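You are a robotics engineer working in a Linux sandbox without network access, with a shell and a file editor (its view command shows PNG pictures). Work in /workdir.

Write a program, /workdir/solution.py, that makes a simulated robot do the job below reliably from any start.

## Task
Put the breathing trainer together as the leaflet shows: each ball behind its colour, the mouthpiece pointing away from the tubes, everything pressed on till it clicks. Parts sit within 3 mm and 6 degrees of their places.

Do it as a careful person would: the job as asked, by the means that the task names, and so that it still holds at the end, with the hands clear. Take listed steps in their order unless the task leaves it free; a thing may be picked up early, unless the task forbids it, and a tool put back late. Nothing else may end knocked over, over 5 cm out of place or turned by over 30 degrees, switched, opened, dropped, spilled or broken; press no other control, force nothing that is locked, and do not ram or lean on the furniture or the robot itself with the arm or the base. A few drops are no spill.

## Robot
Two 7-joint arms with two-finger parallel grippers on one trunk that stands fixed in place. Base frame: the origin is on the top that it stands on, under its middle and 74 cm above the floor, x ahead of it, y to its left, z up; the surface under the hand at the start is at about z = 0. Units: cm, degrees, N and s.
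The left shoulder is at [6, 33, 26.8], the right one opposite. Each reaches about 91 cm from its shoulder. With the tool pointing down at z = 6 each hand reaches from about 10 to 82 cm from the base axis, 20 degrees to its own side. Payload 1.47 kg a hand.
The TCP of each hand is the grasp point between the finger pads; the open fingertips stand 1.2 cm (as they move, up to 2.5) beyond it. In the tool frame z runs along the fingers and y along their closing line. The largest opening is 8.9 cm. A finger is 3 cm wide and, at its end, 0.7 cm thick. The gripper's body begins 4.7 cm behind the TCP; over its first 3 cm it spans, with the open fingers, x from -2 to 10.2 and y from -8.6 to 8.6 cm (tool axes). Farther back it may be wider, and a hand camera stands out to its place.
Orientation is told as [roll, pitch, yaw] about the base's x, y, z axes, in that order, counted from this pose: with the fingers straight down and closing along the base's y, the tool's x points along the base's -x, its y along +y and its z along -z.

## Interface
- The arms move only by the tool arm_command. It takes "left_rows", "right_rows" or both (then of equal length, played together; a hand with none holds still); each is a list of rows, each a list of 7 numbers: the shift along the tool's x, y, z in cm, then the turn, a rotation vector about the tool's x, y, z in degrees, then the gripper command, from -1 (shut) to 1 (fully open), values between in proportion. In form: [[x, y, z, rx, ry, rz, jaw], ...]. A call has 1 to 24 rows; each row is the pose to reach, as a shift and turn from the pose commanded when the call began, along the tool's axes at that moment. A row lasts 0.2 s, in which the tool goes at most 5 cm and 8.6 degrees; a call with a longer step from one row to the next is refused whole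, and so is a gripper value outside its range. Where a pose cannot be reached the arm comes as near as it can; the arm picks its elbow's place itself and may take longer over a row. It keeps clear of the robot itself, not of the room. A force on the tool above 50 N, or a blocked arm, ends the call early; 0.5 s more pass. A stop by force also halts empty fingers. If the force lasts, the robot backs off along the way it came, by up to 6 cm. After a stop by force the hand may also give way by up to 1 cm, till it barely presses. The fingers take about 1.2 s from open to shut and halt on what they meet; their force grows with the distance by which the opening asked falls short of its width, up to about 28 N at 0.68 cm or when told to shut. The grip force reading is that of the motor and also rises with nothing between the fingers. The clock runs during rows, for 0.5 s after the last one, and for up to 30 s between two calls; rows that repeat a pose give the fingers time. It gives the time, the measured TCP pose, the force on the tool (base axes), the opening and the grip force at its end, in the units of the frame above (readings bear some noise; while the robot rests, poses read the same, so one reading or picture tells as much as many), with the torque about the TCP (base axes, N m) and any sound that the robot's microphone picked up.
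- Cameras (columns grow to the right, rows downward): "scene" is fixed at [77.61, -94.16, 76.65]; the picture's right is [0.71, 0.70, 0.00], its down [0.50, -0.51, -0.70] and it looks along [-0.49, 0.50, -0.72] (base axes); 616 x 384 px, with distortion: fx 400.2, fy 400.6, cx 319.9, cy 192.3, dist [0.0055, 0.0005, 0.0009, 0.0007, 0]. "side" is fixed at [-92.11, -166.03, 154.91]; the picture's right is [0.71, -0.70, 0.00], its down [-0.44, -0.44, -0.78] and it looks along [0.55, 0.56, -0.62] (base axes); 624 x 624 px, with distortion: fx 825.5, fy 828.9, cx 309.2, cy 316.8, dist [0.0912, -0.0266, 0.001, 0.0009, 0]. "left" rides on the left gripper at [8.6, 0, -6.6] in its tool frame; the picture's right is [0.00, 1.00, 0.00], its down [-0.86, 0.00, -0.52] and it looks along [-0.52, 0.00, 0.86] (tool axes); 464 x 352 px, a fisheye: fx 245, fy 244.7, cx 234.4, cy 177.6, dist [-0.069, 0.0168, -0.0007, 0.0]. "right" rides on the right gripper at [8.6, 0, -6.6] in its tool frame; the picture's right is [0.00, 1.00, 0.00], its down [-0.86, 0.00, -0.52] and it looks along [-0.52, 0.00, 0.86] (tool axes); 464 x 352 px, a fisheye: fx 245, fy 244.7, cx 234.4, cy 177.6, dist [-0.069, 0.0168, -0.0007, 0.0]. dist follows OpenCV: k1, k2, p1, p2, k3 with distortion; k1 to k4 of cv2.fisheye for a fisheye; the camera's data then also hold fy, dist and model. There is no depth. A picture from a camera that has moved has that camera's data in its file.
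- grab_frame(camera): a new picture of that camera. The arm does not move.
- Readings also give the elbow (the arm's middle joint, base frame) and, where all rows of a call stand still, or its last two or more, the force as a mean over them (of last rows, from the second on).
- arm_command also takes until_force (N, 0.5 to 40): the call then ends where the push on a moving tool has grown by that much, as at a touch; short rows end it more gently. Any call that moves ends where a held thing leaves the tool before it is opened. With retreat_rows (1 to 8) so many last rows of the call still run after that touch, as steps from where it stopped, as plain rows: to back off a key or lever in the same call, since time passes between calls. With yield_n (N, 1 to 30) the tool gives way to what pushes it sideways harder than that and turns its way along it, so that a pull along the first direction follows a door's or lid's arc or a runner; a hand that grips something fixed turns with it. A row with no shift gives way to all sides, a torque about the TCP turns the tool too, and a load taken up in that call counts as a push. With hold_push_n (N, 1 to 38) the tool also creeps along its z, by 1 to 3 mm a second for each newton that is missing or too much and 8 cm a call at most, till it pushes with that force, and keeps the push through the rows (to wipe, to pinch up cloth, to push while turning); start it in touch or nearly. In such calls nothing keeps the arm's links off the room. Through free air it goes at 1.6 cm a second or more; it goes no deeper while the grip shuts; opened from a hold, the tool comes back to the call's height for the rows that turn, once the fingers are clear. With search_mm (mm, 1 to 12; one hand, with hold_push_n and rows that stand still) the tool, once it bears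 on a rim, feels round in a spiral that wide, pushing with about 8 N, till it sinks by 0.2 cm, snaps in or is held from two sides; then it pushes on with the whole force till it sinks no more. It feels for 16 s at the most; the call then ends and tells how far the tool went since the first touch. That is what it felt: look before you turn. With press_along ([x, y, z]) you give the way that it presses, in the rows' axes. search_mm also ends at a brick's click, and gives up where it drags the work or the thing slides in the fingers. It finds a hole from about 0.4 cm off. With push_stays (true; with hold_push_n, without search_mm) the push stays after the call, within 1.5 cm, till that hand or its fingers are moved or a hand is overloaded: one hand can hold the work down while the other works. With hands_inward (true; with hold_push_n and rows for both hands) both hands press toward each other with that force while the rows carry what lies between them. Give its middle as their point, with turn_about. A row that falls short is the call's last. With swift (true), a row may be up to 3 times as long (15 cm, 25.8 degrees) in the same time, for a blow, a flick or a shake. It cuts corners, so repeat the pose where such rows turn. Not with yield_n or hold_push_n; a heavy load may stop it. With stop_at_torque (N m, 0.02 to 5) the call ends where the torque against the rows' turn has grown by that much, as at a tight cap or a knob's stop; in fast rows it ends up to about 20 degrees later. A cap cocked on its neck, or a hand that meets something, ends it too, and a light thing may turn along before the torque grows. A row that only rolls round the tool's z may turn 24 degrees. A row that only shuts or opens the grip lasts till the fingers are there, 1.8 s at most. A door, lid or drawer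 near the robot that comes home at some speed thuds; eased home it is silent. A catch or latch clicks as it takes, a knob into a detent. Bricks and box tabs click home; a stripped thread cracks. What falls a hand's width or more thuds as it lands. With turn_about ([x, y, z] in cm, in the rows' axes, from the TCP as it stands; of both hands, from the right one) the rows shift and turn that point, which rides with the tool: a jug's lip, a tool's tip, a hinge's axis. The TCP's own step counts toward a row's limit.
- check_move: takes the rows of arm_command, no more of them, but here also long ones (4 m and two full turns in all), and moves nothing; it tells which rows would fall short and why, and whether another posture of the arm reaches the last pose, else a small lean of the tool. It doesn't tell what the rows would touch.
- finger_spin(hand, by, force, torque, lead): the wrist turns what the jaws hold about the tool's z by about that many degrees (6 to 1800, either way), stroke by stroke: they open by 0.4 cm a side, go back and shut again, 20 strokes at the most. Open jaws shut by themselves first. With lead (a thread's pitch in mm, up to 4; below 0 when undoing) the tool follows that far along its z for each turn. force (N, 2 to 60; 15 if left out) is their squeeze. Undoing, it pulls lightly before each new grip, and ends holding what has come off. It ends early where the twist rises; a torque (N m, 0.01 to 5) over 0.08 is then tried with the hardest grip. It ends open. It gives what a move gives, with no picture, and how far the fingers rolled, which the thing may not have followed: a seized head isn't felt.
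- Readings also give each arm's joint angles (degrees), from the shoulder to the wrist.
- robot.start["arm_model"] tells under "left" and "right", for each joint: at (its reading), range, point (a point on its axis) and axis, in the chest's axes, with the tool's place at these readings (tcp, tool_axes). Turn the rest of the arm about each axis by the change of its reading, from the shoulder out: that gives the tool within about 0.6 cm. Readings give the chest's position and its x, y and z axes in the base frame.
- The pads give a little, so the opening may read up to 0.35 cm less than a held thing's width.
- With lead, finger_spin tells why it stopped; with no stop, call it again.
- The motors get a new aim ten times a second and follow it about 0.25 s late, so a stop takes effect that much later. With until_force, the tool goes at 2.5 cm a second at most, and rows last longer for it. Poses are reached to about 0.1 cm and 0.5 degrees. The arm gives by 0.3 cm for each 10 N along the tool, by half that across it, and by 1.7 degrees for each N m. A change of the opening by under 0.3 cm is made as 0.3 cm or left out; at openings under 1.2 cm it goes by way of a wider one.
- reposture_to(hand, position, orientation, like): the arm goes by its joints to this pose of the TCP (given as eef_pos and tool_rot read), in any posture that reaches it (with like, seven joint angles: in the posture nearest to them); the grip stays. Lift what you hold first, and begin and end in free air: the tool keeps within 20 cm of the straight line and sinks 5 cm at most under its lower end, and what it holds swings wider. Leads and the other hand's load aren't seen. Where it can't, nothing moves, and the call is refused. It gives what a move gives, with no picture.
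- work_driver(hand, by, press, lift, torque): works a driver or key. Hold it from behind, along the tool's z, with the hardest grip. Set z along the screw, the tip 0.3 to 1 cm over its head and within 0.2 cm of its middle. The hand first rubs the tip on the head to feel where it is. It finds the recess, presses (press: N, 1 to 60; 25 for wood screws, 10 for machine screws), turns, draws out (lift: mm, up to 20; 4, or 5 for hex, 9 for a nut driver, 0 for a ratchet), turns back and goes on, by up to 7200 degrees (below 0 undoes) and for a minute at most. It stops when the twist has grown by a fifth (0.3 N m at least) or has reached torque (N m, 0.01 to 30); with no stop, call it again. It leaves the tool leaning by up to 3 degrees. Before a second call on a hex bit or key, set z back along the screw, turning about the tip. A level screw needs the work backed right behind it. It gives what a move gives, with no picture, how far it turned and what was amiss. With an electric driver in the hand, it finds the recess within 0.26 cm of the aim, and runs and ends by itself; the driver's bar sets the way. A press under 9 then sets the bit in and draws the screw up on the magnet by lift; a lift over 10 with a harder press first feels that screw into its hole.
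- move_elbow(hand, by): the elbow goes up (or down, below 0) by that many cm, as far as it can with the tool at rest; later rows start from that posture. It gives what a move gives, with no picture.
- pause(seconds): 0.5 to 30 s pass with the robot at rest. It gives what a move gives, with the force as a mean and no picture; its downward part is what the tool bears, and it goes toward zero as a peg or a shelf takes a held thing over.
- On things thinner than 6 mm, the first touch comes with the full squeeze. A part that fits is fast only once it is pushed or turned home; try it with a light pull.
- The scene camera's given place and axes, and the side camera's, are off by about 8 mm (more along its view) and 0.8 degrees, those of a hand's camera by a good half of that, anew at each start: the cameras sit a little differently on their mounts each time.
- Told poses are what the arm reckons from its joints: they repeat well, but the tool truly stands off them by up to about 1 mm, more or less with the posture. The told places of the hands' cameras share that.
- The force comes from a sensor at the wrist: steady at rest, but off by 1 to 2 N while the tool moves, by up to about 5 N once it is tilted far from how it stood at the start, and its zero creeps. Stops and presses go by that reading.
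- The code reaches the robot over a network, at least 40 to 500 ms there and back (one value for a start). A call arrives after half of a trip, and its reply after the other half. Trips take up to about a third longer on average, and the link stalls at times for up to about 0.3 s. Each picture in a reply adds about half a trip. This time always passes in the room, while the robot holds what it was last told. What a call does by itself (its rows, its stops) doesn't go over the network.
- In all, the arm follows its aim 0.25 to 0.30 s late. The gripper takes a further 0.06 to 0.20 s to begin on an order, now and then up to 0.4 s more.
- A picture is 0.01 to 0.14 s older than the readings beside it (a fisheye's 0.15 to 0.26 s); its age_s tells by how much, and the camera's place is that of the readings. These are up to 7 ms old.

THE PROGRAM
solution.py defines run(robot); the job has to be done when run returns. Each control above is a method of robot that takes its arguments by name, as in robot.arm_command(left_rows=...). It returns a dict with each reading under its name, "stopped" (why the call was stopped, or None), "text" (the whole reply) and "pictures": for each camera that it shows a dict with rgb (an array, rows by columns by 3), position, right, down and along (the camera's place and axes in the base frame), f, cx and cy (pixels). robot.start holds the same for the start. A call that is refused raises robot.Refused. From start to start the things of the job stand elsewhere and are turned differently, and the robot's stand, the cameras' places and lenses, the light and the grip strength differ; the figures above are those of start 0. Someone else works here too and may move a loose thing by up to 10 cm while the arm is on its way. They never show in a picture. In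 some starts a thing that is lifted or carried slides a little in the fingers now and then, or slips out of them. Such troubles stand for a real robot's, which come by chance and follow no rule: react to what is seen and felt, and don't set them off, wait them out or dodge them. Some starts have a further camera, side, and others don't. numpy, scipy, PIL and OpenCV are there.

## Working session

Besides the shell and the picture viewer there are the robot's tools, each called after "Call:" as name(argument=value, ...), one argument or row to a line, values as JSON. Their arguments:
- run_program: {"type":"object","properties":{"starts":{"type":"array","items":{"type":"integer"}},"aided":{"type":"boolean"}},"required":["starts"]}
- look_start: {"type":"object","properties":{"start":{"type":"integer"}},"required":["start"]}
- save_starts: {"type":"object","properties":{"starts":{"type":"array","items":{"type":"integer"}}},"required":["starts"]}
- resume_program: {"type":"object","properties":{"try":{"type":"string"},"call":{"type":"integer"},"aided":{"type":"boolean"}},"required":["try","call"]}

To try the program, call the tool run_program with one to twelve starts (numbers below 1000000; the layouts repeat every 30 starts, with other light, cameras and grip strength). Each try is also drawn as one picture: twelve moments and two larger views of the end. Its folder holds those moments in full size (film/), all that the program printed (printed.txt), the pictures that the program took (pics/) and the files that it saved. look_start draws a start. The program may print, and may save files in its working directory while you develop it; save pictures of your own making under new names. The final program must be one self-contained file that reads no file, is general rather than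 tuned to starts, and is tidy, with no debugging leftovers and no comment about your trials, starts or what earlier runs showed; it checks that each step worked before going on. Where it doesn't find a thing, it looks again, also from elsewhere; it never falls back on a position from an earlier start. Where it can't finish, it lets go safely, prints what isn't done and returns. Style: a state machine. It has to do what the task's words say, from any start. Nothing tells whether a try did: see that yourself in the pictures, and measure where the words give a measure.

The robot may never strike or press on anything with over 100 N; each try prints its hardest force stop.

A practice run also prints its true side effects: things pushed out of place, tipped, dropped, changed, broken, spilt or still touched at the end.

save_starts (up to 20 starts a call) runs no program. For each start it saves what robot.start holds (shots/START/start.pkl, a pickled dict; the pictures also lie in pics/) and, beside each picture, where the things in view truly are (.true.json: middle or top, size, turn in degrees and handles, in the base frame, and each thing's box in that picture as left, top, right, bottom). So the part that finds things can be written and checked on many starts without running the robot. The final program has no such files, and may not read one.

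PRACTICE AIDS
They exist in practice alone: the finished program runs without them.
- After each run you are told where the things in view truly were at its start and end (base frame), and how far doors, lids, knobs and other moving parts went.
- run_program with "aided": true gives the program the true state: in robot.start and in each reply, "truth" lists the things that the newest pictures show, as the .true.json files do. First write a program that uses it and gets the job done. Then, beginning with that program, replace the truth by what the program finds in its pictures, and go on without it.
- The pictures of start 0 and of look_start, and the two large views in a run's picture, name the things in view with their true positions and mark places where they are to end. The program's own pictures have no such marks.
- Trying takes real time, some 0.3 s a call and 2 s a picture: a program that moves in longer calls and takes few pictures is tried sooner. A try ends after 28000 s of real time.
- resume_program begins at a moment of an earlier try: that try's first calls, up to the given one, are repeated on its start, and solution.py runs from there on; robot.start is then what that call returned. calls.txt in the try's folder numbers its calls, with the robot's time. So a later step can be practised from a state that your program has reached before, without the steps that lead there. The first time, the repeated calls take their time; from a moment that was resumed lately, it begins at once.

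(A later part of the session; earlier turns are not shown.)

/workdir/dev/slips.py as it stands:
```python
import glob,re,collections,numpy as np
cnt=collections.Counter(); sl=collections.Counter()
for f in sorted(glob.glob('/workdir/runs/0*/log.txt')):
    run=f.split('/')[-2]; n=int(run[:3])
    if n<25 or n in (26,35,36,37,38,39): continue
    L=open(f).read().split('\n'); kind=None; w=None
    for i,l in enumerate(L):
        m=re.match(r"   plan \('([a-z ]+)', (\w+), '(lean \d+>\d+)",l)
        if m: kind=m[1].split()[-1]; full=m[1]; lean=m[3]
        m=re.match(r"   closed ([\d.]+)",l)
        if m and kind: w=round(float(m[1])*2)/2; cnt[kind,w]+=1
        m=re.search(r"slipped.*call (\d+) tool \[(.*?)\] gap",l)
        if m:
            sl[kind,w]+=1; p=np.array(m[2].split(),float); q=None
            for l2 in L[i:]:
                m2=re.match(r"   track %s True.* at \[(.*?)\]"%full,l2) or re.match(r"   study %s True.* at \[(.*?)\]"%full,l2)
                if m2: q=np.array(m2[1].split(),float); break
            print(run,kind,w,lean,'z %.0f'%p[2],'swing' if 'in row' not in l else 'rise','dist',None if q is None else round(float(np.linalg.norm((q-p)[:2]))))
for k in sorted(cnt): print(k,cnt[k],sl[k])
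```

Call:
run_program(
  starts=[282,283,284,285,286,287,288,289,290,291,292,293],
)

```text
start 282: the program ran to its end; ended at 568 s after 323 calls; force stops 0; side effects: none; picture: runs/056_start282/film.png
truly, at the start (base frame, cm): trainer base middle [19.1, -54.2, 6.9], turned -23.0 degrees; red ball middle [23.9, -35.1, 1.7], turned -54.0 degrees; yellow ball middle [19.9, -24.6, 1.7], turned -178.0 degrees; green ball middle [20.2, -30.6, 1.7], turned -178.0 degrees; clear tube middle [27.9, -24.3, 6.4], turned -178.0 degrees; clear tube middle [28.2, -30.3, 6.4], turned -178.0 degrees; clear tube middle [28.4, -36.3, 6.4], turned -178.0 degrees; trainer cover middle [34.9, -57.3, 0.9], turned -96.0 degrees; air filter middle [3.1, -51.1, 1.9], turned -58.0 degrees; mouthpiece middle [22.1, -82.9, 1.6], turned -32.0 degrees; lead chart middle [54.1, 11.0, 8.9], turned -90.0 degrees; filter holder middle [22.0, -69.0, 0.5], turned -90.0 degrees; red lead middle [33.4, -6.3, 0.2]; blue lead middle [33.5, -15.3, 0.2]; pad board middle [25.5, 11.0, 1.4], turned -90.0 degrees; red plug middle [18.7, -4.0, 0.6], turned -90.0 degrees
truly, at the end (base frame, cm): trainer base middle [19.0, -54.2, 6.9], turned -22.0 degrees; red ball middle [15.4, -50.1, 2.7], turned 94.0 degrees; yellow ball middle [18.9, -51.6, 2.7], turned -149.0 degrees; green ball middle [22.4, -52.9, 2.7], turned 156.0 degrees; clear tube middle [22.5, -53.0, 7.4], turned 158.0 degrees; clear tube middle [18.9, -51.6, 7.4], turned 113.0 degrees; clear tube middle [15.4, -50.1, 7.4], turned 158.0 degrees; trainer cover middle [20.0, -52.0, 13.4], turned -22.0 degrees; air filter middle [22.4, -58.8, 3.5], turned -48.0 degrees; mouthpiece middle [22.0, -59.8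, 6.0], turned -22.0 degrees; filter holder middle [22.0, -69.0, 0.5], turned -90.0 degrees; leaflet middle [50.9, -60.8, 13.3], turned -90.0 degrees; peg drainer middle [24.1, -30.4, 1.0], turned -88.0 degrees
All steps are made.

start 283: the program ran to its end; ended at 581 s after 380 calls; force stops 0; side effects: none; picture: runs/056_start283/film.png
truly, at the start (base frame, cm): trainer base middle [31.5, -49.0, 6.9], turned 129.0 degrees; red ball middle [21.0, -32.6, 1.7], turned -176.0 degrees; yellow ball middle [20.3, -20.6, 1.7], turned -176.0 degrees; green ball middle [24.5, -27.3, 1.7], turned 143.0 degrees; clear tube middle [28.3, -20.1, 6.4], turned -176.0 degrees; clear tube middle [28.6, -26.1, 6.4], turned -176.0 degrees; clear tube middle [29.0, -32.1, 6.4], turned -176.0 degrees; trainer cover middle [36.9, -76.3, 0.9], turned 175.0 degrees; air filter middle [15.0, -65.8, 1.9], turned -14.0 degrees; mouthpiece middle [24.2, -73.4, 1.2], turned -70.0 degrees; red lead middle [38.4, -1.3, 0.2]; blue lead middle [38.5, -10.3, 0.2]; filter holder middle [27.0, -64.0, 0.5], turned -90.0 degrees; red plug middle [23.7, -3.6, 0.6], turned -90.0 degrees; red plug middle [23.7, 1.0, 0.6], turned -90.0 degrees; blue plug middle [23.7, -8.0, 0.6], turned -90.0 degrees
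truly, at the end (base frame, cm): trainer base middle [31.4, -48.6, 6.9], turned 130.0 degrees; red ball middle [32.7, -53.9, 2.7], turned 97.0 degrees; yellow ball middle [30.2, -51.0, 2.7], turned -177.0 degrees; green ball middle [27.8, -48.0, 2.7], turned 86.0 degrees; clear tube middle [27.8, -48.0, 7.4], turned 130.0 degrees; clear tube middle [30.2, -50.9, 7.4], turned 85.0 degrees; clear tube middle [32.7, -53.9, 7.4], turned -20.0 degrees; trainer cover middle [29.5, -50.1, 13.4], turned 130.0 degrees; air filter middle [30.6, -43.0, 3.5], turned 116.0 degrees; mouthpiece middle [31.4, -42.3, 6.0], turned 130.0 degrees; leaflet middle [57.6, -46.4, 13.3], turned -88.0 degrees; peg drainer middle [24.6, -26.3, 1.0], turned -86.0 degrees; filter holder middle [27.0, -64.0, 0.5], turned -90.0 degrees; blue plug middle [23.7, -12.6, 0.6], turned -90.0 degrees; blue lead middle [38.5, -10.3, 0.2]; blue plug middle [23.7, -8.0, 0.6], turned -90.0 degrees
All steps are made.

start 284: the program ran to its end; ended at 702 s after 357 calls; force stops 0; side effects: none; picture: runs/056_start284/film.png
truly, at the start (base frame, cm): trainer base middle [24.8, -49.0, 6.9], turned 69.0 degrees; red ball middle [22.8, -28.8, 1.7], turned 145.0 degrees; yellow ball middle [29.6, -16.6, 1.7], turned 24.0 degrees; green ball middle [26.2, -23.9, 1.7], turned 145.0 degrees; clear tube middle [36.2, -23.5, 6.4], turned 145.0 degrees; clear tube middle [32.8, -28.4, 6.4], turned 145.0 degrees; clear tube middle [29.4, -33.4, 6.4], turned 145.0 degrees; trainer cover middle [11.6, -61.8, 0.9], turned 90.0 degrees; air filter middle [38.4, -51.6, 1.9], turned -64.0 degrees; mouthpiece middle [19.1, -71.7, 1.2], turned -29.0 degrees; filter holder middle [27.0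, -64.0, 0.5], turned -90.0 degrees; red lead middle [38.4, -1.3, 0.2]; blue lead middle [38.5, -10.3, 0.2]; lead chart middle [59.1, 16.0, 8.9], turned -90.0 degrees; red plug middle [23.7, -3.6, 0.6], turned -90.0 degrees; red plug middle [23.7, 1.0, 0.6], turned -90.0 degrees
truly, at the end (base frame, cm): trainer base middle [24.7, -48.8, 6.9], turned 68.0 degrees; red ball middle [20.6, -52.5, 2.7], turned 159.0 degrees; yellow ball middle [22.0, -48.9, 2.7], turned 53.0 degrees; green ball middle [23.4, -45.3, 2.7], turned 10.0 degrees; clear tube middle [23.5, -45.4, 7.4], turned 28.0 degrees; clear tube middle [22.1, -48.9, 7.4], turned -52.0 degrees; clear tube middle [20.7, -52.5, 7.4], turned -47.0 degrees; trainer cover middle [22.5, -47.9, 13.4], turned 68.0 degrees; air filter middle [29.3, -45.4, 3.5], turned 20.0 degrees; mouthpiece middle [30.3, -45.8, 6.0], turned 69.0 degrees; filter holder middle [27.0, -64.0, 0.5], turned -90.0 degrees; peg drainer middle [29.5, -26.2, 1.0], turned -125.0 degrees; leaflet middle [59.0, -47.2, 13.3], turned -92.0 degrees; blue plug middle [23.7, -12.6, 0.6], turned -90.0 degrees; blue lead middle [38.5, -10.3, 0.2]; blue plug middle [23.7, -8.0, 0.6], turned -90.0 degrees
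All steps are made.

start 285: the program ran to its end; ended at 562 s after 362 calls; force stops 0; side effects: none; picture: runs/056_start285/film.png
truly, at the start (base frame, cm): trainer base middle [18.0, -16.1, 6.9], turned 179.0 degrees; red ball middle [10.1, 4.4, 1.7], turned 151.0 degrees; yellow ball middle [15.9, 14.9, 1.7], turned 151.0 degrees; green ball middle [13.0, 9.6, 1.7], turned 151.0 degrees; clear tube middle [22.9, 11.1, 6.4], turned 151.0 degrees; clear tube middle [20.0, 5.8, 6.4], turned 151.0 degrees; clear tube middle [17.2, 0.5, 6.4], turned 151.0 degrees; trainer cover middle [34.1, -7.3, 0.9], turned -93.0 degrees; air filter middle [35.0, -34.4, 1.9], turned 172.0 degrees; mouthpiece middle [14.5, -40.4, 1.6], turned -39.0 degrees; leaflet middle [53.8, -17.3, 13.3], turned -91.0 degrees; blue lead middle [33.5, 24.7, 0.2]; peg drainer middle [16.5, 7.7, 1.0], turned -119.0 degrees; red lead middle [33.4, 33.7, 0.2]; blue plug middle [18.7, 22.4, 0.6], turned -90.0 degrees; filter holder middle [22.0, -29.0, 0.5], turned -90.0 degrees
truly, at the end (base frame, cm): trainer base middle [18.1, -16.5, 6.9], turned 179.0 degrees; red ball middle [22.9, -19.0, 2.7], turned -154.0 degrees; yellow ball middle [19.3, -18.8, 2.7], turned -132.0 degrees; green ball middle [15.4, -18.9, 2.7], turned 134.0 degrees; clear tube middle [15.4, -18.8, 7.4], turned 89.0 degrees; clear tube middle [19.2, -18.9, 7.4], turned -61.0 degrees; clear tube middle [23.0, -18.9, 7.4], turned 30.0 degrees; trainer cover middle [18.1, -18.9, 13.4], turned 179.0 degrees; air filter middle [13.3, -13.4, 3.5], turned -158.0 degrees; mouthpiece middle [13.3, -12.3, 6.0], turned -179.0 degrees; filter holder middle [22.0, -29.0, 0.5], turned -90.0 degrees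; peg drainer middle [16.5, 7.7, 1.0], turned -119.0 degrees; leaflet middle [53.8, -17.3, 13.3], turned -91.0 degrees; blue plug middle [18.7, 22.4, 0.6], turned -90.0 degrees
All steps are made.

start 286: the program ran to its end; ended at 556 s after 350 calls; force stops 0; side effects: none; picture: runs/056_start286/film.png
truly, at the start (base frame, cm): trainer base middle [30.0, -48.6, 6.9], turned 8.0 degrees; red ball middle [19.4, -30.2, 1.7], turned 157.0 degrees; yellow ball middle [24.2, -19.2, 1.7], turned 157.0 degrees; green ball middle [20.5, -23.1, 1.7], turned -39.0 degrees; clear tube middle [31.5, -22.4, 6.4], turned 157.0 degrees; clear tube middle [29.1, -27.9, 6.4], turned 157.0 degrees; clear tube middle [26.8, -33.4, 6.4], turned 157.0 degrees; trainer cover middle [46.1, -69.0, 0.9], turned 172.0 degrees; air filter middle [12.1, -52.4, 1.9], turned -27.0 degrees; mouthpiece middle [20.1, -75.9, 1.6], turned -68.0 degrees; red lead middle [38.4, -1.3, 0.2]; blue lead middle [38.4, -10.3, 0.2]; lead chart middle [59.1, 16.0, 8.9], turned -90.0 degrees; red plug middle [23.7, -3.6, 0.6], turned -90.0 degrees; red plug middle [23.7, 1.0, 0.6], turned -90.0 degrees; blue plug middle [23.7, -8.0, 0.6], turned -90.0 degrees
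truly, at the end (base frame, cm): trainer base middle [30.3, -48.7, 6.9], turned 8.0 degrees; red ball middle [25.1, -47.1, 2.7], turned -10.0 degrees; yellow ball middle [28.9, -46.5, 2.7], turned -8.0 degrees; green ball middle [32.6, -45.9, 2.7], turned -67.0 degrees; clear tube middle [32.6, -46.0, 7.4], turned 9.0 degrees; clear tube middle [28.8, -46.5, 7.4], turned -126.0 degrees; clear tube middle [25.1, -47.1, 7.4], turned 99.0 degrees; trainer cover middle [29.9, -46.4, 13.4], turned 8.0 degrees; air filter middle [35.4, -51.0, 3.5], turned -49.0 degrees; mouthpiece middle [35.5, -52.1, 6.0], turned 6.0 degrees; filter holder middle [27.0, -64.0, 0.5], turned -90.0 degrees; leaflet middle [55.0, -39.1, 13.3], turned -102.0 degrees; peg drainer middle [25.4, -26.2, 1.0], turned -113.0 degrees; blue plug middle [23.7, -12.6, 0.6], turned -90.0 degrees
All steps are made.

start 287: the program ran to its end; ended at 619 s after 357 calls; force stops 0; side effects: none; picture: runs/056_start287/film.png
truly, at the start (base frame, cm): trainer base middle [21.0, -53.0, 6.9], turned -87.0 degrees; red ball middle [23.1, -38.3, 1.7], turned -158.0 degrees; yellow ball middle [18.6, -27.2, 1.7], turned -158.0 degrees; green ball middle [22.0, -30.7, 1.7], turned 94.0 degrees; clear tube middle [26.0, -24.2, 6.4], turned -158.0 degrees; clear tube middle [28.2, -29.8, 6.4], turned -158.0 degrees; clear tube middle [30.5, -35.3, 6.4], turned -158.0 degrees; trainer cover middle [34.1, -73.5, 0.9], turned 103.0 degrees; air filter middle [9.2, -59.6, 1.9], turned 4.0 degrees; mouthpiece middle [10.6, -75.0, 1.6], turned -34.0 degrees; red lead middle [33.4, -6.3, 0.2]; lead chart middle [54.1, 11.0, 8.9], turned -90.0 degrees; filter holder middle [22.0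, -69.0, 0.5], turned -90.0 degrees; blue lead middle [33.5, -15.3, 0.2]; pad board middle [25.5, 11.0, 1.4], turned -90.0 degrees; red plug middle [18.7, -4.0, 0.6], turned -90.0 degrees
truly, at the end (base frame, cm): trainer base middle [21.2, -52.6, 6.9], turned -85.0 degrees; red ball middle [23.3, -47.5, 2.7], turned -55.0 degrees; yellow ball middle [23.6, -51.3, 2.7], turned -116.0 degrees; green ball middle [23.9, -55.0, 2.7], turned 18.0 degrees; clear tube middle [23.8, -55.1, 7.4], turned 169.0 degrees; clear tube middle [23.5, -51.3, 7.4], turned 36.0 degrees; clear tube middle [23.2, -47.5, 7.4], turned 96.0 degrees; trainer cover middle [23.6, -52.4, 13.4], turned -86.0 degrees; air filter middle [18.6, -57.6, 3.5], turned -81.0 degrees; mouthpiece middle [17.6, -57.7, 6.0], turned -85.0 degrees; filter holder middle [22.0, -69.0, 0.5], turned -90.0 degrees; peg drainer middle [24.6, -31.2, 1.0], turned -68.0 degrees; leaflet middle [52.3, -51.7, 13.3], turned -87.0 degrees; blue plug middle [18.7, -17.6, 0.6], turned -90.0 degrees
pick: the fingers closed to 0.0 cm, not 2.5
pick: the mouthpiece is not where it was
All steps are made.

start 288: the program ran to its end; ended at 566 s after 313 calls; force stops 0; side effects: none; picture: runs/056_start288/film.png
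truly, at the start (base frame, cm): trainer base middle [18.9, -13.3, 6.9], turned 6.0 degrees; red ball middle [12.6, 2.6, 1.7], turned 173.0 degrees; yellow ball middle [14.0, 14.5, 1.7], turned 173.0 degrees; green ball middle [13.3, 8.5, 1.7], turned 173.0 degrees; clear tube middle [22.0, 13.5, 6.4], turned 173.0 degrees; clear tube middle [21.2, 7.6, 6.4], turned 173.0 degrees; clear tube middle [20.5, 1.6, 6.4], turned 173.0 degrees; trainer cover middle [35.7, -30.2, 0.9], turned 87.0 degrees; air filter middle [24.0, -47.1, 1.9], turned 32.0 degrees; mouthpiece middle [27.2, -39.9, 1.6], turned -62.0 degrees; leaflet middle [53.8, -13.4, 13.3], turned -90.0 degrees; filter holder middle [22.0, -29.0, 0.5], turned -90.0 degrees; blue lead middle [33.5, 24.7, 0.2]; peg drainer middle [17.3, 8.1, 1.0], turned -97.0 degrees
truly, at the end (base frame, cm): trainer base middle [19.1, -13.2, 6.9], turned 5.0 degrees; red ball middle [14.0, -11.2, 2.7], turned -25.0 degrees; yellow ball middle [17.7, -10.8, 2.7], turned -38.0 degrees; green ball middle [21.5, -10.5, 2.7], turned -15.0 degrees; clear tube middle [21.5, -10.6, 7.4], turned 35.0 degrees; clear tube middle [17.8, -10.9, 7.4], turned -115.0 degrees; clear tube middle [14.0, -11.3, 7.4], turned -144.0 degrees; trainer cover middle [18.8, -10.8, 13.4], turned 5.0 degrees; air filter middle [24.1, -15.7, 3.5], turned -8.0 degrees; mouthpiece middle [24.2, -16.8, 6.0], turned 4.0 degrees; filter holder middle [22.0, -29.0, 0.5], turned -90.0 degrees; peg drainer middle [17.3, 8.0, 1.0], turned -97.0 degrees; leaflet middle [53.8, -13.4, 13.3], turned -90.0 degrees; blue plug middle [18.7, 22.4, 0.6], turned -90.0 degrees
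All steps are made. The last look could not confirm: tube behind the yellow dot, tube behind the green dot.

start 289: the program ran to its end; ended at 830 s after 435 calls; force stops 0; side effects: none; picture: runs/056_start289/film.png
truly, at the start (base frame, cm): trainer base middle [23.5, -39.9, 6.9], turned -149.0 degrees; red ball middle [17.5, -23.7, 1.7], turned -163.0 degrees; yellow ball middle [13.8, -12.1, 1.7], turned -162.0 degrees; green ball middle [24.0, -24.4, 1.7], turned -74.0 degrees; clear tube middle [21.4, -9.7, 6.4], turned -162.0 degrees; clear tube middle [23.3, -15.4, 6.4], turned -162.0 degrees; clear tube middle [25.1, -21.1, 6.4], turned -162.0 degrees; trainer cover middle [38.4, -48.9, 0.9], turned 105.0 degrees; air filter middle [37.5, -36.8, 1.9], turned 158.0 degrees; mouthpiece middle [18.7, -55.1, 1.2], turned 56.0 degrees; blue lead middle [38.5, -0.3, 0.2]; red lead middle [38.4, 8.7, 0.2]; blue plug middle [23.7, -2.6, 0.6], turned -90.0 degrees; blue plug middle [23.7, 2.0, 0.6], turned -90.0 degrees; filter holder middle [27.0, -54.0, 0.5], turned -90.0 degrees; red plug middle [23.7, 6.4, 0.6], turned -90.0 degrees
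truly, at the end (base frame, cm): trainer base middle [27.0, -35.7, 6.9], turned 89.0 degrees; red ball middle [24.4, -40.6, 2.7], turned 1.0 degrees; yellow ball middle [24.5, -36.8, 2.7], turned 138.0 degrees; green ball middle [24.5, -33.1, 2.7], turned 158.0 degrees; clear tube middle [24.6, -33.0, 7.4], turned 179.0 degrees; clear tube middle [24.5, -36.8, 7.4], turned 45.0 degrees; clear tube middle [24.5, -40.6, 7.4], turned 108.0 degrees; trainer cover middle [24.6, -35.7, 13.4], turned 89.0 degrees; air filter middle [30.0, -31.0, 3.5], turned 173.0 degrees; mouthpiece middle [31.1, -31.0, 6.0], turned 89.0 degrees; peg drainer middle [19.5, -16.7, 1.0], turned -72.0 degrees; filter holder middle [27.0, -54.0, 0.5], turned -90.0 degrees; leaflet middle [58.8, -38.4, 13.3], turned -86.0 degrees; blue plug middle [23.7, -2.6, 0.6], turned -90.0 degrees; blue lead middle [38.5, -0.3, 0.2]; blue plug middle [23.7, 2.0, 0.6], turned -90.0 degrees
pick: the mouthpiece is not where it was
All steps are made.

start 290: the program ran to its end; ended at 592 s after 370 calls; force stops 0; side effects: none; picture: runs/056_start290/film.png
truly, at the start (base frame, cm): trainer base middle [17.8, -51.0, 6.9], turned -103.0 degrees; red ball middle [21.2, -35.1, 1.7], turned 174.0 degrees; yellow ball middle [22.4, -23.1, 1.7], turned 174.0 degrees; green ball middle [20.4, -27.6, 1.7], turned -79.0 degrees; clear tube middle [30.4, -23.9, 6.4], turned 174.0 degrees; clear tube middle [29.8, -29.9, 6.4], turned 174.0 degrees; clear tube middle [29.2, -35.9, 6.4], turned 174.0 degrees; trainer cover middle [33.8, -67.8, 0.9], turned 86.0 degrees; air filter middle [37.0, -47.6, 1.9], turned -22.0 degrees; mouthpiece middle [19.0, -73.2, 1.6], turned -63.0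 degrees; red lead middle [38.4, -1.3, 0.2]; blue lead middle [38.5, -10.3, 0.2]; lead chart middle [59.1, 16.0, 8.9], turned -90.0 degrees; red plug middle [23.7, -3.6, 0.6], turned -90.0 degrees; red plug middle [23.7, 1.0, 0.6], turned -90.0 degrees; blue plug middle [23.7, -8.0, 0.6], turned -90.0 degrees
truly, at the end (base frame, cm): trainer base middle [17.6, -50.6, 6.9], turned -103.0 degrees; red ball middle [21.1, -46.5, 2.7], turned 18.0 degrees; yellow ball middle [20.2, -50.1, 2.7], turned 144.0 degrees; green ball middle [19.4, -53.8, 2.7], turned 159.0 degrees; clear tube middle [19.3, -53.8, 7.4], turned -74.0 degrees; clear tube middle [20.2, -50.1, 7.4], turned 7.0 degrees; clear tube middle [21.1, -46.4, 7.4], turned -177.0 degrees; trainer cover middle [20.0, -51.2, 13.4], turned -104.0 degrees; air filter middle [13.6, -54.6, 3.5], turned -131.0 degrees; mouthpiece middle [12.6, -54.4, 6.0], turned -103.0 degrees; filter holder middle [27.0, -64.0, 0.5], turned -90.0 degrees; peg drainer middle [25.8, -29.5, 1.0], turned -96.0 degrees; leaflet middle [55.4, -43.9, 13.3], turned -87.0 degrees
pick: the part slipped out of the fingers
All steps are made. The last look could not confirm: tube behind the red dot, tube behind the yellow dot, tube behind the green dot.

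start 291: the program ran to its end; ended at 684 s after 429 calls; force stops 0; side effects: none; picture: runs/056_start291/film.png
truly, at the start (base frame, cm): trainer base middle [30.8, -38.5, 6.9], turned 95.0 degrees; red ball middle [13.6, -22.0, 1.7], turned 163.0 degrees; yellow ball middle [17.1, -10.5, 1.7], turned 163.0 degrees; green ball middle [15.3, -16.3, 1.7], turned 163.0 degrees; clear tube middle [24.7, -12.9, 6.4], turned 163.0 degrees; clear tube middle [23.0, -18.6, 6.4], turned 163.0 degrees; clear tube middle [21.3, -24.4, 6.4], turned 163.0 degrees; trainer cover middle [38.8, -58.4, 0.9], turned -20.0 degrees; air filter middle [14.3, -69.3, 1.9], turned 41.0 degrees; mouthpiece middle [21.1, -63.4, 1.2], turned 174.0 degrees; blue lead middle [38.5, -0.3, 0.2]; red lead middle [38.4, 8.7, 0.2]; blue plug middle [23.7, -2.6, 0.6], turned -90.0 degrees; blue plug middle [23.7, 2.0, 0.6], turned -90.0 degrees; red plug middle [23.7, 6.4, 0.6], turned -90.0 degrees; red plug middle [23.7, 11.0, 0.6], turned -90.0 degrees
truly, at the end (base frame, cm): trainer base middle [30.6, -38.9, 6.9], turned 95.0 degrees; red ball middle [28.6, -43.9, 2.7], turned -6.0 degrees; yellow ball middle [28.3, -40.1, 2.7], turned -97.0 degrees; green ball middle [28.0, -36.3, 2.7], turned 8.0 degrees; clear tube middle [28.0, -36.4, 7.4], turned 173.0 degrees; clear tube middle [28.3, -40.2, 7.4], turned 27.0 degrees; clear tube middle [28.6, -44.0, 7.4], turned 110.0 degrees; trainer cover middle [28.2, -39.1, 13.4], turned 95.0 degrees; air filter middle [33.2, -33.9, 3.5], turned 92.0 degrees; mouthpiece middle [34.2, -33.8, 6.0], turned 96.0 degrees; filter holder middle [27.0, -54.0, 0.5], turned -90.0 degrees; peg drainer middle [19.1,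 -17.6, 1.0], turned -107.0 degrees; leaflet middle [59.4, -49.7, 13.3], turned -87.0 degrees; blue plug middle [23.7, -2.6, 0.6], turned -90.0 degrees; blue lead middle [38.5, -0.3, 0.2]; blue plug middle [23.7, 2.0, 0.6], turned -90.0 degrees
pick: the part slipped out of the fingers
All steps are made.

start 292: the program ran to its end; ended at 930 s after 576 calls; force stops 0; side effects: none; picture: runs/056_start292/film.png
truly, at the start (base frame, cm): trainer base middle [31.6, -23.4, 6.9], turned -99.0 degrees; red ball middle [10.2, -8.6, 1.7], turned 169.0 degrees; yellow ball middle [8.3, 3.9, 1.7], turned -67.0 degrees; green ball middle [10.9, -1.2, 1.7], turned -174.0 degrees; clear tube middle [18.2, 5.6, 6.4], turned -174.0 degrees; clear tube middle [18.8, -0.3, 6.4], turned -174.0 degrees; clear tube middle [19.5, -6.3, 6.4], turned -174.0 degrees; trainer cover middle [35.1, -43.0, 0.9], turned 102.0 degrees; air filter middle [18.5, -15.5, 1.9], turned 174.0 degrees; mouthpiece middle [19.0, -49.6, 1.2], turned -156.0 degrees; leaflet middle [52.1, -32.4, 13.3], turned -90.0 degrees; blue lead middle [33.5, 14.7, 0.2]; filter holder middle [22.0, -39.0, 0.5], turned -90.0 degrees; red lead middle [33.4, 23.7, 0.2]
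truly, at the end (base frame, cm): trainer base middle [33.0, -17.9, 6.9], turned -89.0 degrees; red ball middle [35.4, -12.9, 2.7], turned 115.0 degrees; yellow ball middle [35.4, -16.7, 2.7], turned 176.0 degrees; green ball middle [35.5, -20.5, 2.7], turned 113.0 degrees; clear tube middle [35.5, -20.6, 7.4], turned -79.0 degrees; clear tube middle [35.4, -16.8, 7.4], turned 45.0 degrees; clear tube middle [35.4, -13.0, 7.4], turned 45.0 degrees; trainer cover middle [35.4, -17.9, 13.4], turned -89.0 degrees; air filter middle [30.1, -22.8, 3.5], turned -80.0 degrees; mouthpiece middle [29.1, -22.8, 6.0], turned -89.0 degrees; leaflet middle [52.1, -32.4, 13.3], turned -90.0 degrees; filter holder middle [22.0, -39.0, 0.5], turned -90.0 degrees; peg drainer middle [14.8, -0.6, 1.0], turned -84.0 degrees; blue plug middle [18.7, 12.4, 0.6], turned -90.0 degrees; blue lead middle [33.5, 14.7, 0.2]; blue plug middle [18.7, 17.0, 0.6], turned -90.0 degrees
feel: the cover did not find its seat
pick: the arm fell short of a pose
recover: the arm fell short of a pose
pick: the part slipped out of the fingers
All steps are made. The last look could not confirm: tube behind the yellow dot, tube behind the green dot.

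start 293: the program ran to its end; ended at 1337 s after 641 calls; force stops 0; side effects: breath mouth on the floor; picture: runs/056_start293/film.png
truly, at the start (base frame, cm): trainer base middle [38.6, -41.1, 6.9], turned 100.0 degrees; red ball middle [18.7, -39.6, 1.7], turned -171.0 degrees; yellow ball middle [16.8, -27.8, 1.7], turned -171.0 degrees; green ball middle [17.7, -33.7, 1.7], turned -171.0 degrees; clear tube middle [24.7, -26.5, 6.4], turned -171.0 degrees; clear tube middle [25.6, -32.5, 6.4], turned -171.0 degrees; clear tube middle [26.6, -38.4, 6.4], turned -171.0 degrees; trainer cover middle [15.4, -76.7, 0.9], turned -174.0 degrees; air filter middle [15.9, -51.6, 1.9], turned -81.0 degrees; mouthpiece middle [34.6, -55.3, 1.2], turned 11.0 degrees; blue lead middle [38.5, -5.3, 0.2]; red lead middle [38.4, 3.7, 0.2]; blue plug middle [23.7, -7.6, 0.6], turned -90.0 degrees; blue plug middle [23.7, -3.0, 0.6], turned -90.0 degrees; red plug middle [23.7, 1.4, 0.6], turned -90.0 degrees; red plug middle [23.7, 6.0, 0.6], turned -90.0 degrees
truly, at the end (base frame, cm): trainer base middle [40.3, -34.7, 6.9], turned 101.0 degrees; red ball middle [38.9, -40.0, 2.7], turned -168.0 degrees; yellow ball middle [38.2, -36.3, 2.7], turned 77.0 degrees; green ball middle [37.4, -32.6, 2.7], turned -45.0 degrees; clear tube middle [37.5, -32.5, 7.4], turned -94.0 degrees; clear tube middle [38.2, -36.3, 7.4], turned 130.0 degrees; clear tube middle [38.9, -40.0, 7.4], turned 170.0 degrees; trainer cover middle [38.0, -35.2, 13.4], turned 101.0 degrees; air filter middle [42.4, -29.5, 3.5], turned 31.0 degrees; mouthpiece middle [-121.6, -4.5, -72.4], turned 98.0 degrees; red plug middle [23.7, 6.0, 0.6], turned -90.0 degrees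; red plug middle [23.7, 1.4, 0.6], turned -90.0 degrees; pad board middle [30.5, 21.0, 1.4], turned -90.0 degrees; blue plug middle [23.7, -3.0, 0.6], turned -90.0 degrees; blue plug middle [23.7, -7.6, 0.6], turned -90.0 degrees; red lead middle [38.4, 3.7, 0.2]
pick: the base is not where it was
carry: the part slipped out of the fingers
set_down: the part slipped out of the fingers
set_down: the part slipped out of the fingers
find: the arm was stopped in mid-swing
find: the mouthpiece is nowhere to be seen
carry: the part slipped out of the fingers
find: the mouthpiece is nowhere to be seen
Not done: mouthpiece
```

```bash
cd /workdir; n=$(grep -n "plan ('mouthpiece'" runs/056_start293/log.txt | head -1 | cut -d: -f1); tail -n +$n runs/056_start293/log.txt | grep -v "^RECOVER\|^CHOOSE\|spot mouthpiece.*\[\]$" | cut -c1-190 | head -90; python3 dev/slips.py | grep "^056\|mouthpiece', "
```

```text
   plan ('mouthpiece', False, 'lean 0>1 cost 17.0', '[33.04 -56.29 1.35]', '[36.00 -54.68 1.38]')
PICK call 402 t None cpu 94
   track mouthpiece True 0.82/56 at [34.58 -55.24 1.29]
   track mouthpiece True 0.93/100 0.93/160 0.92/158 at [34.59 -55.23 1.31]
   closed 4.6 27.5 [0.2, 0.1, -0.5]
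   hold0 0.96/93 0.95 bias [0.14 0.11 -0.01 1.35 0.30 -0.06] at [34.41 -55.09 1.33]
CARRY call 415 t 861.7 cpu 94
   hold same 0.90 at [34.55 -55.06 17.44] n 417
SET_DOWN call 418 t 866.9 cpu 94
   hold same 0.86 at [37.01 -56.08 17.39] n 420
   !! Trouble the part slipped out of the fingers | call 421 tool [37.07 -56.92 5.05] gap 2.2 stopped in row 8 (right hand): the held thing left the tool; the commanded pose is now the measu
FIND call 423 t 880.0 cpu 94
   spot mouthpiece 2 views [0.97 0.88 0.66 0.65 0.64]  ['at [37.36 -61.70 1.50]']
VERIFY call 429 t None cpu 96
   spot mouthpiece 3 views [0.92 0.75 0.55 0.54 0.54]  ['at [37.42 -61.73 1.48]']
   study mouthpiece True 3 views [0.93 0.92 0.92 0.92 0.92]  at [37.42 -61.72 1.49]
   plan ('mouthpiece', False, 'lean 0>2 cost 39.4', '[36.58 -61.21 3.08]', '[18.00 -60.00 3.08]')
PICK call 438 t None cpu 112
   track mouthpiece True 0.90/53 at [37.42 -61.67 1.49]
   track mouthpiece True 0.98/97 0.96/150 0.93/148 at [37.42 -61.73 1.50]
   closed 4.48 26.6 [0.4, 0.2, -0.5]
   hold0 0.99/83 0.98 bias [0.30 0.07 -0.18 0.49 -0.90 -0.52] at [37.45 -61.65 1.50]
CARRY call 451 t 953.1 cpu 113
   hold same 0.96 at [37.43 -61.59 17.56] n 453
SET_DOWN call 454 t 959.5 cpu 113
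   !! Trouble the part slipped out of the fingers | call 455 tool [18.00 -58.99 18.66] gap 0.0 None [-0.1, 0.1, -0.4]
FIND call 455 t 961.0 cpu 113
   !! Trouble the arm was stopped in mid-swing | call 456 tool [18.00 -58.99 18.66] gap 0.0 stopped (right hand): the held thing left the tool; the commanded pose is now the measured one [-0
FIND call 456 t 962.2 cpu 113
   !! Trouble the mouthpiece is nowhere to be seen | call 456 tool [18.00 -58.99 18.66] gap 0.0 stopped (right hand): the held thing left the tool; the commanded pose is now the measured one
FIND call 456 t 962.2 cpu 113
   spot mouthpiece 2 views [0.51 0.49 0.48 0.44 0.42]  ['at [30.66 -61.64 2.12]']
VERIFY call 462 t None cpu 114
   spot mouthpiece 3 views [0.92 0.86 0.53 0.45 0.40]  ['at [30.84 -61.82 1.54]']
   study mouthpiece True 3 views [0.93 0.92 0.92 0.91 0.87]  at [30.84 -61.82 1.55]
   plan ('mouthpiece', False, 'lean 0>2 cost 29.6', '[31.96 -62.53 2.86]', '[16.93 -63.62 2.91]')
PICK call 471 t None cpu 123
   track mouthpiece True 0.90/51 at [30.83 -61.81 1.55]
   track mouthpiece True 0.98/86 0.95/138 0.94/138 at [30.83 -61.82 1.56]
   closed 4.52 27.7 [0.8, 0.0, -0.2]
   hold0 0.97/94 0.91 bias [0.37 0.09 -0.19 -0.50 -0.43 0.43] at [30.80 -61.68 1.59]
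CARRY call 484 t 1028.5 cpu 123
   hold same 0.91 at [30.79 -61.61 18.02] n 486
SET_DOWN call 487 t 1033.2 cpu 123
   hold same 0.85 at [17.14 -62.20 18.04] n 489
   hold same 0.90 at [17.10 -62.35 3.56] n 492
   plan ('mouthpiece', False, 'lean 52>2 cost 23.2', '[16.93 -63.62 2.91]', '[15.99 -61.16 1.38]')
PICK call 496 t 1053.6 cpu 127
   track mouthpiece True 0.97/49 at [17.03 -62.22 1.59]
   track mouthpiece True 0.99/86 0.97/136 0.97/135 at [16.99 -62.23 1.56]
   closed 4.6 27.4 [2.4, 0.0, -0.7]
   hold0 0.90/95 0.84 bias [0.30 0.09 -0.12 0.21 0.48 -0.04] at [17.01 -62.20 1.49]
CARRY call 510 t 1084.0 cpu 127
   hold same 0.87 at [16.94 -62.17 17.86] n 512
SET_DOWN call 514 t 1090.3 cpu 127
   hold same 0.85 at [16.85 -59.40 17.42] n 516
   hold same 0.89 at [16.83 -59.46 3.27] n 519
   plan ('mouthpiece', False, 'lean 52>42 cost 13.2', '[15.99 -61.16 1.38]', '[18.00 -60.00 0.00]')
PICK call 523 t 1110.5 cpu 128
   track mouthpiece True 0.93/51 at [16.94 -59.37 1.28]
   track mouthpiece True 0.97/89 0.87/143 0.86/141 at [16.81 -59.39 1.34]
   closed 4.52 27.2 [2.4, -0.4, -1.0]
   hold0 0.96/87 0.86 bias [0.20 0.09 -0.06 0.28 0.22 -0.38] at [16.88 -59.43 1.27]
CARRY call 537 t 1138.4 cpu 128
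   hold same 0.95 at [16.88 -59.44 17.34] n 539
   !! Trouble the part slipped out of the fingers | call 541 tool [16.96 -61.67 19.24] gap 2.12 stopped (right hand): the held thing left the tool; the commanded pose is now the measured one
FIND call 542 t 1148.3 cpu 128
   !! Trouble the mouthpiece is nowhere to be seen | call 640 tool [8.04 17.27 28.40] gap 3.08 None None
GIVE_UP call 640 t None cpu 146
056_start290 tube 3.0 lean 0>0 z 27 rise dist 0
056_start291 tube 3.0 lean 0>0 z 27 rise dist 0
056_start292 mouthpiece 2.5 lean 0>0 z 15 rise dist 6
056_start293 cover 4.0 lean 0>0 z 19 swing dist 2
056_start293 mouthpiece 4.5 lean 0>1 z 5 rise dist 5
056_start293 mouthpiece 4.5 lean 0>2 z 19 swing dist 13
056_start293 mouthpiece 4.5 lean 52>42 z 19 swing dist None
('mouthpiece', 2.5) 123 6
('mouthpiece', 3.0) 9 0
('mouthpiece', 4.5) 94 8
```

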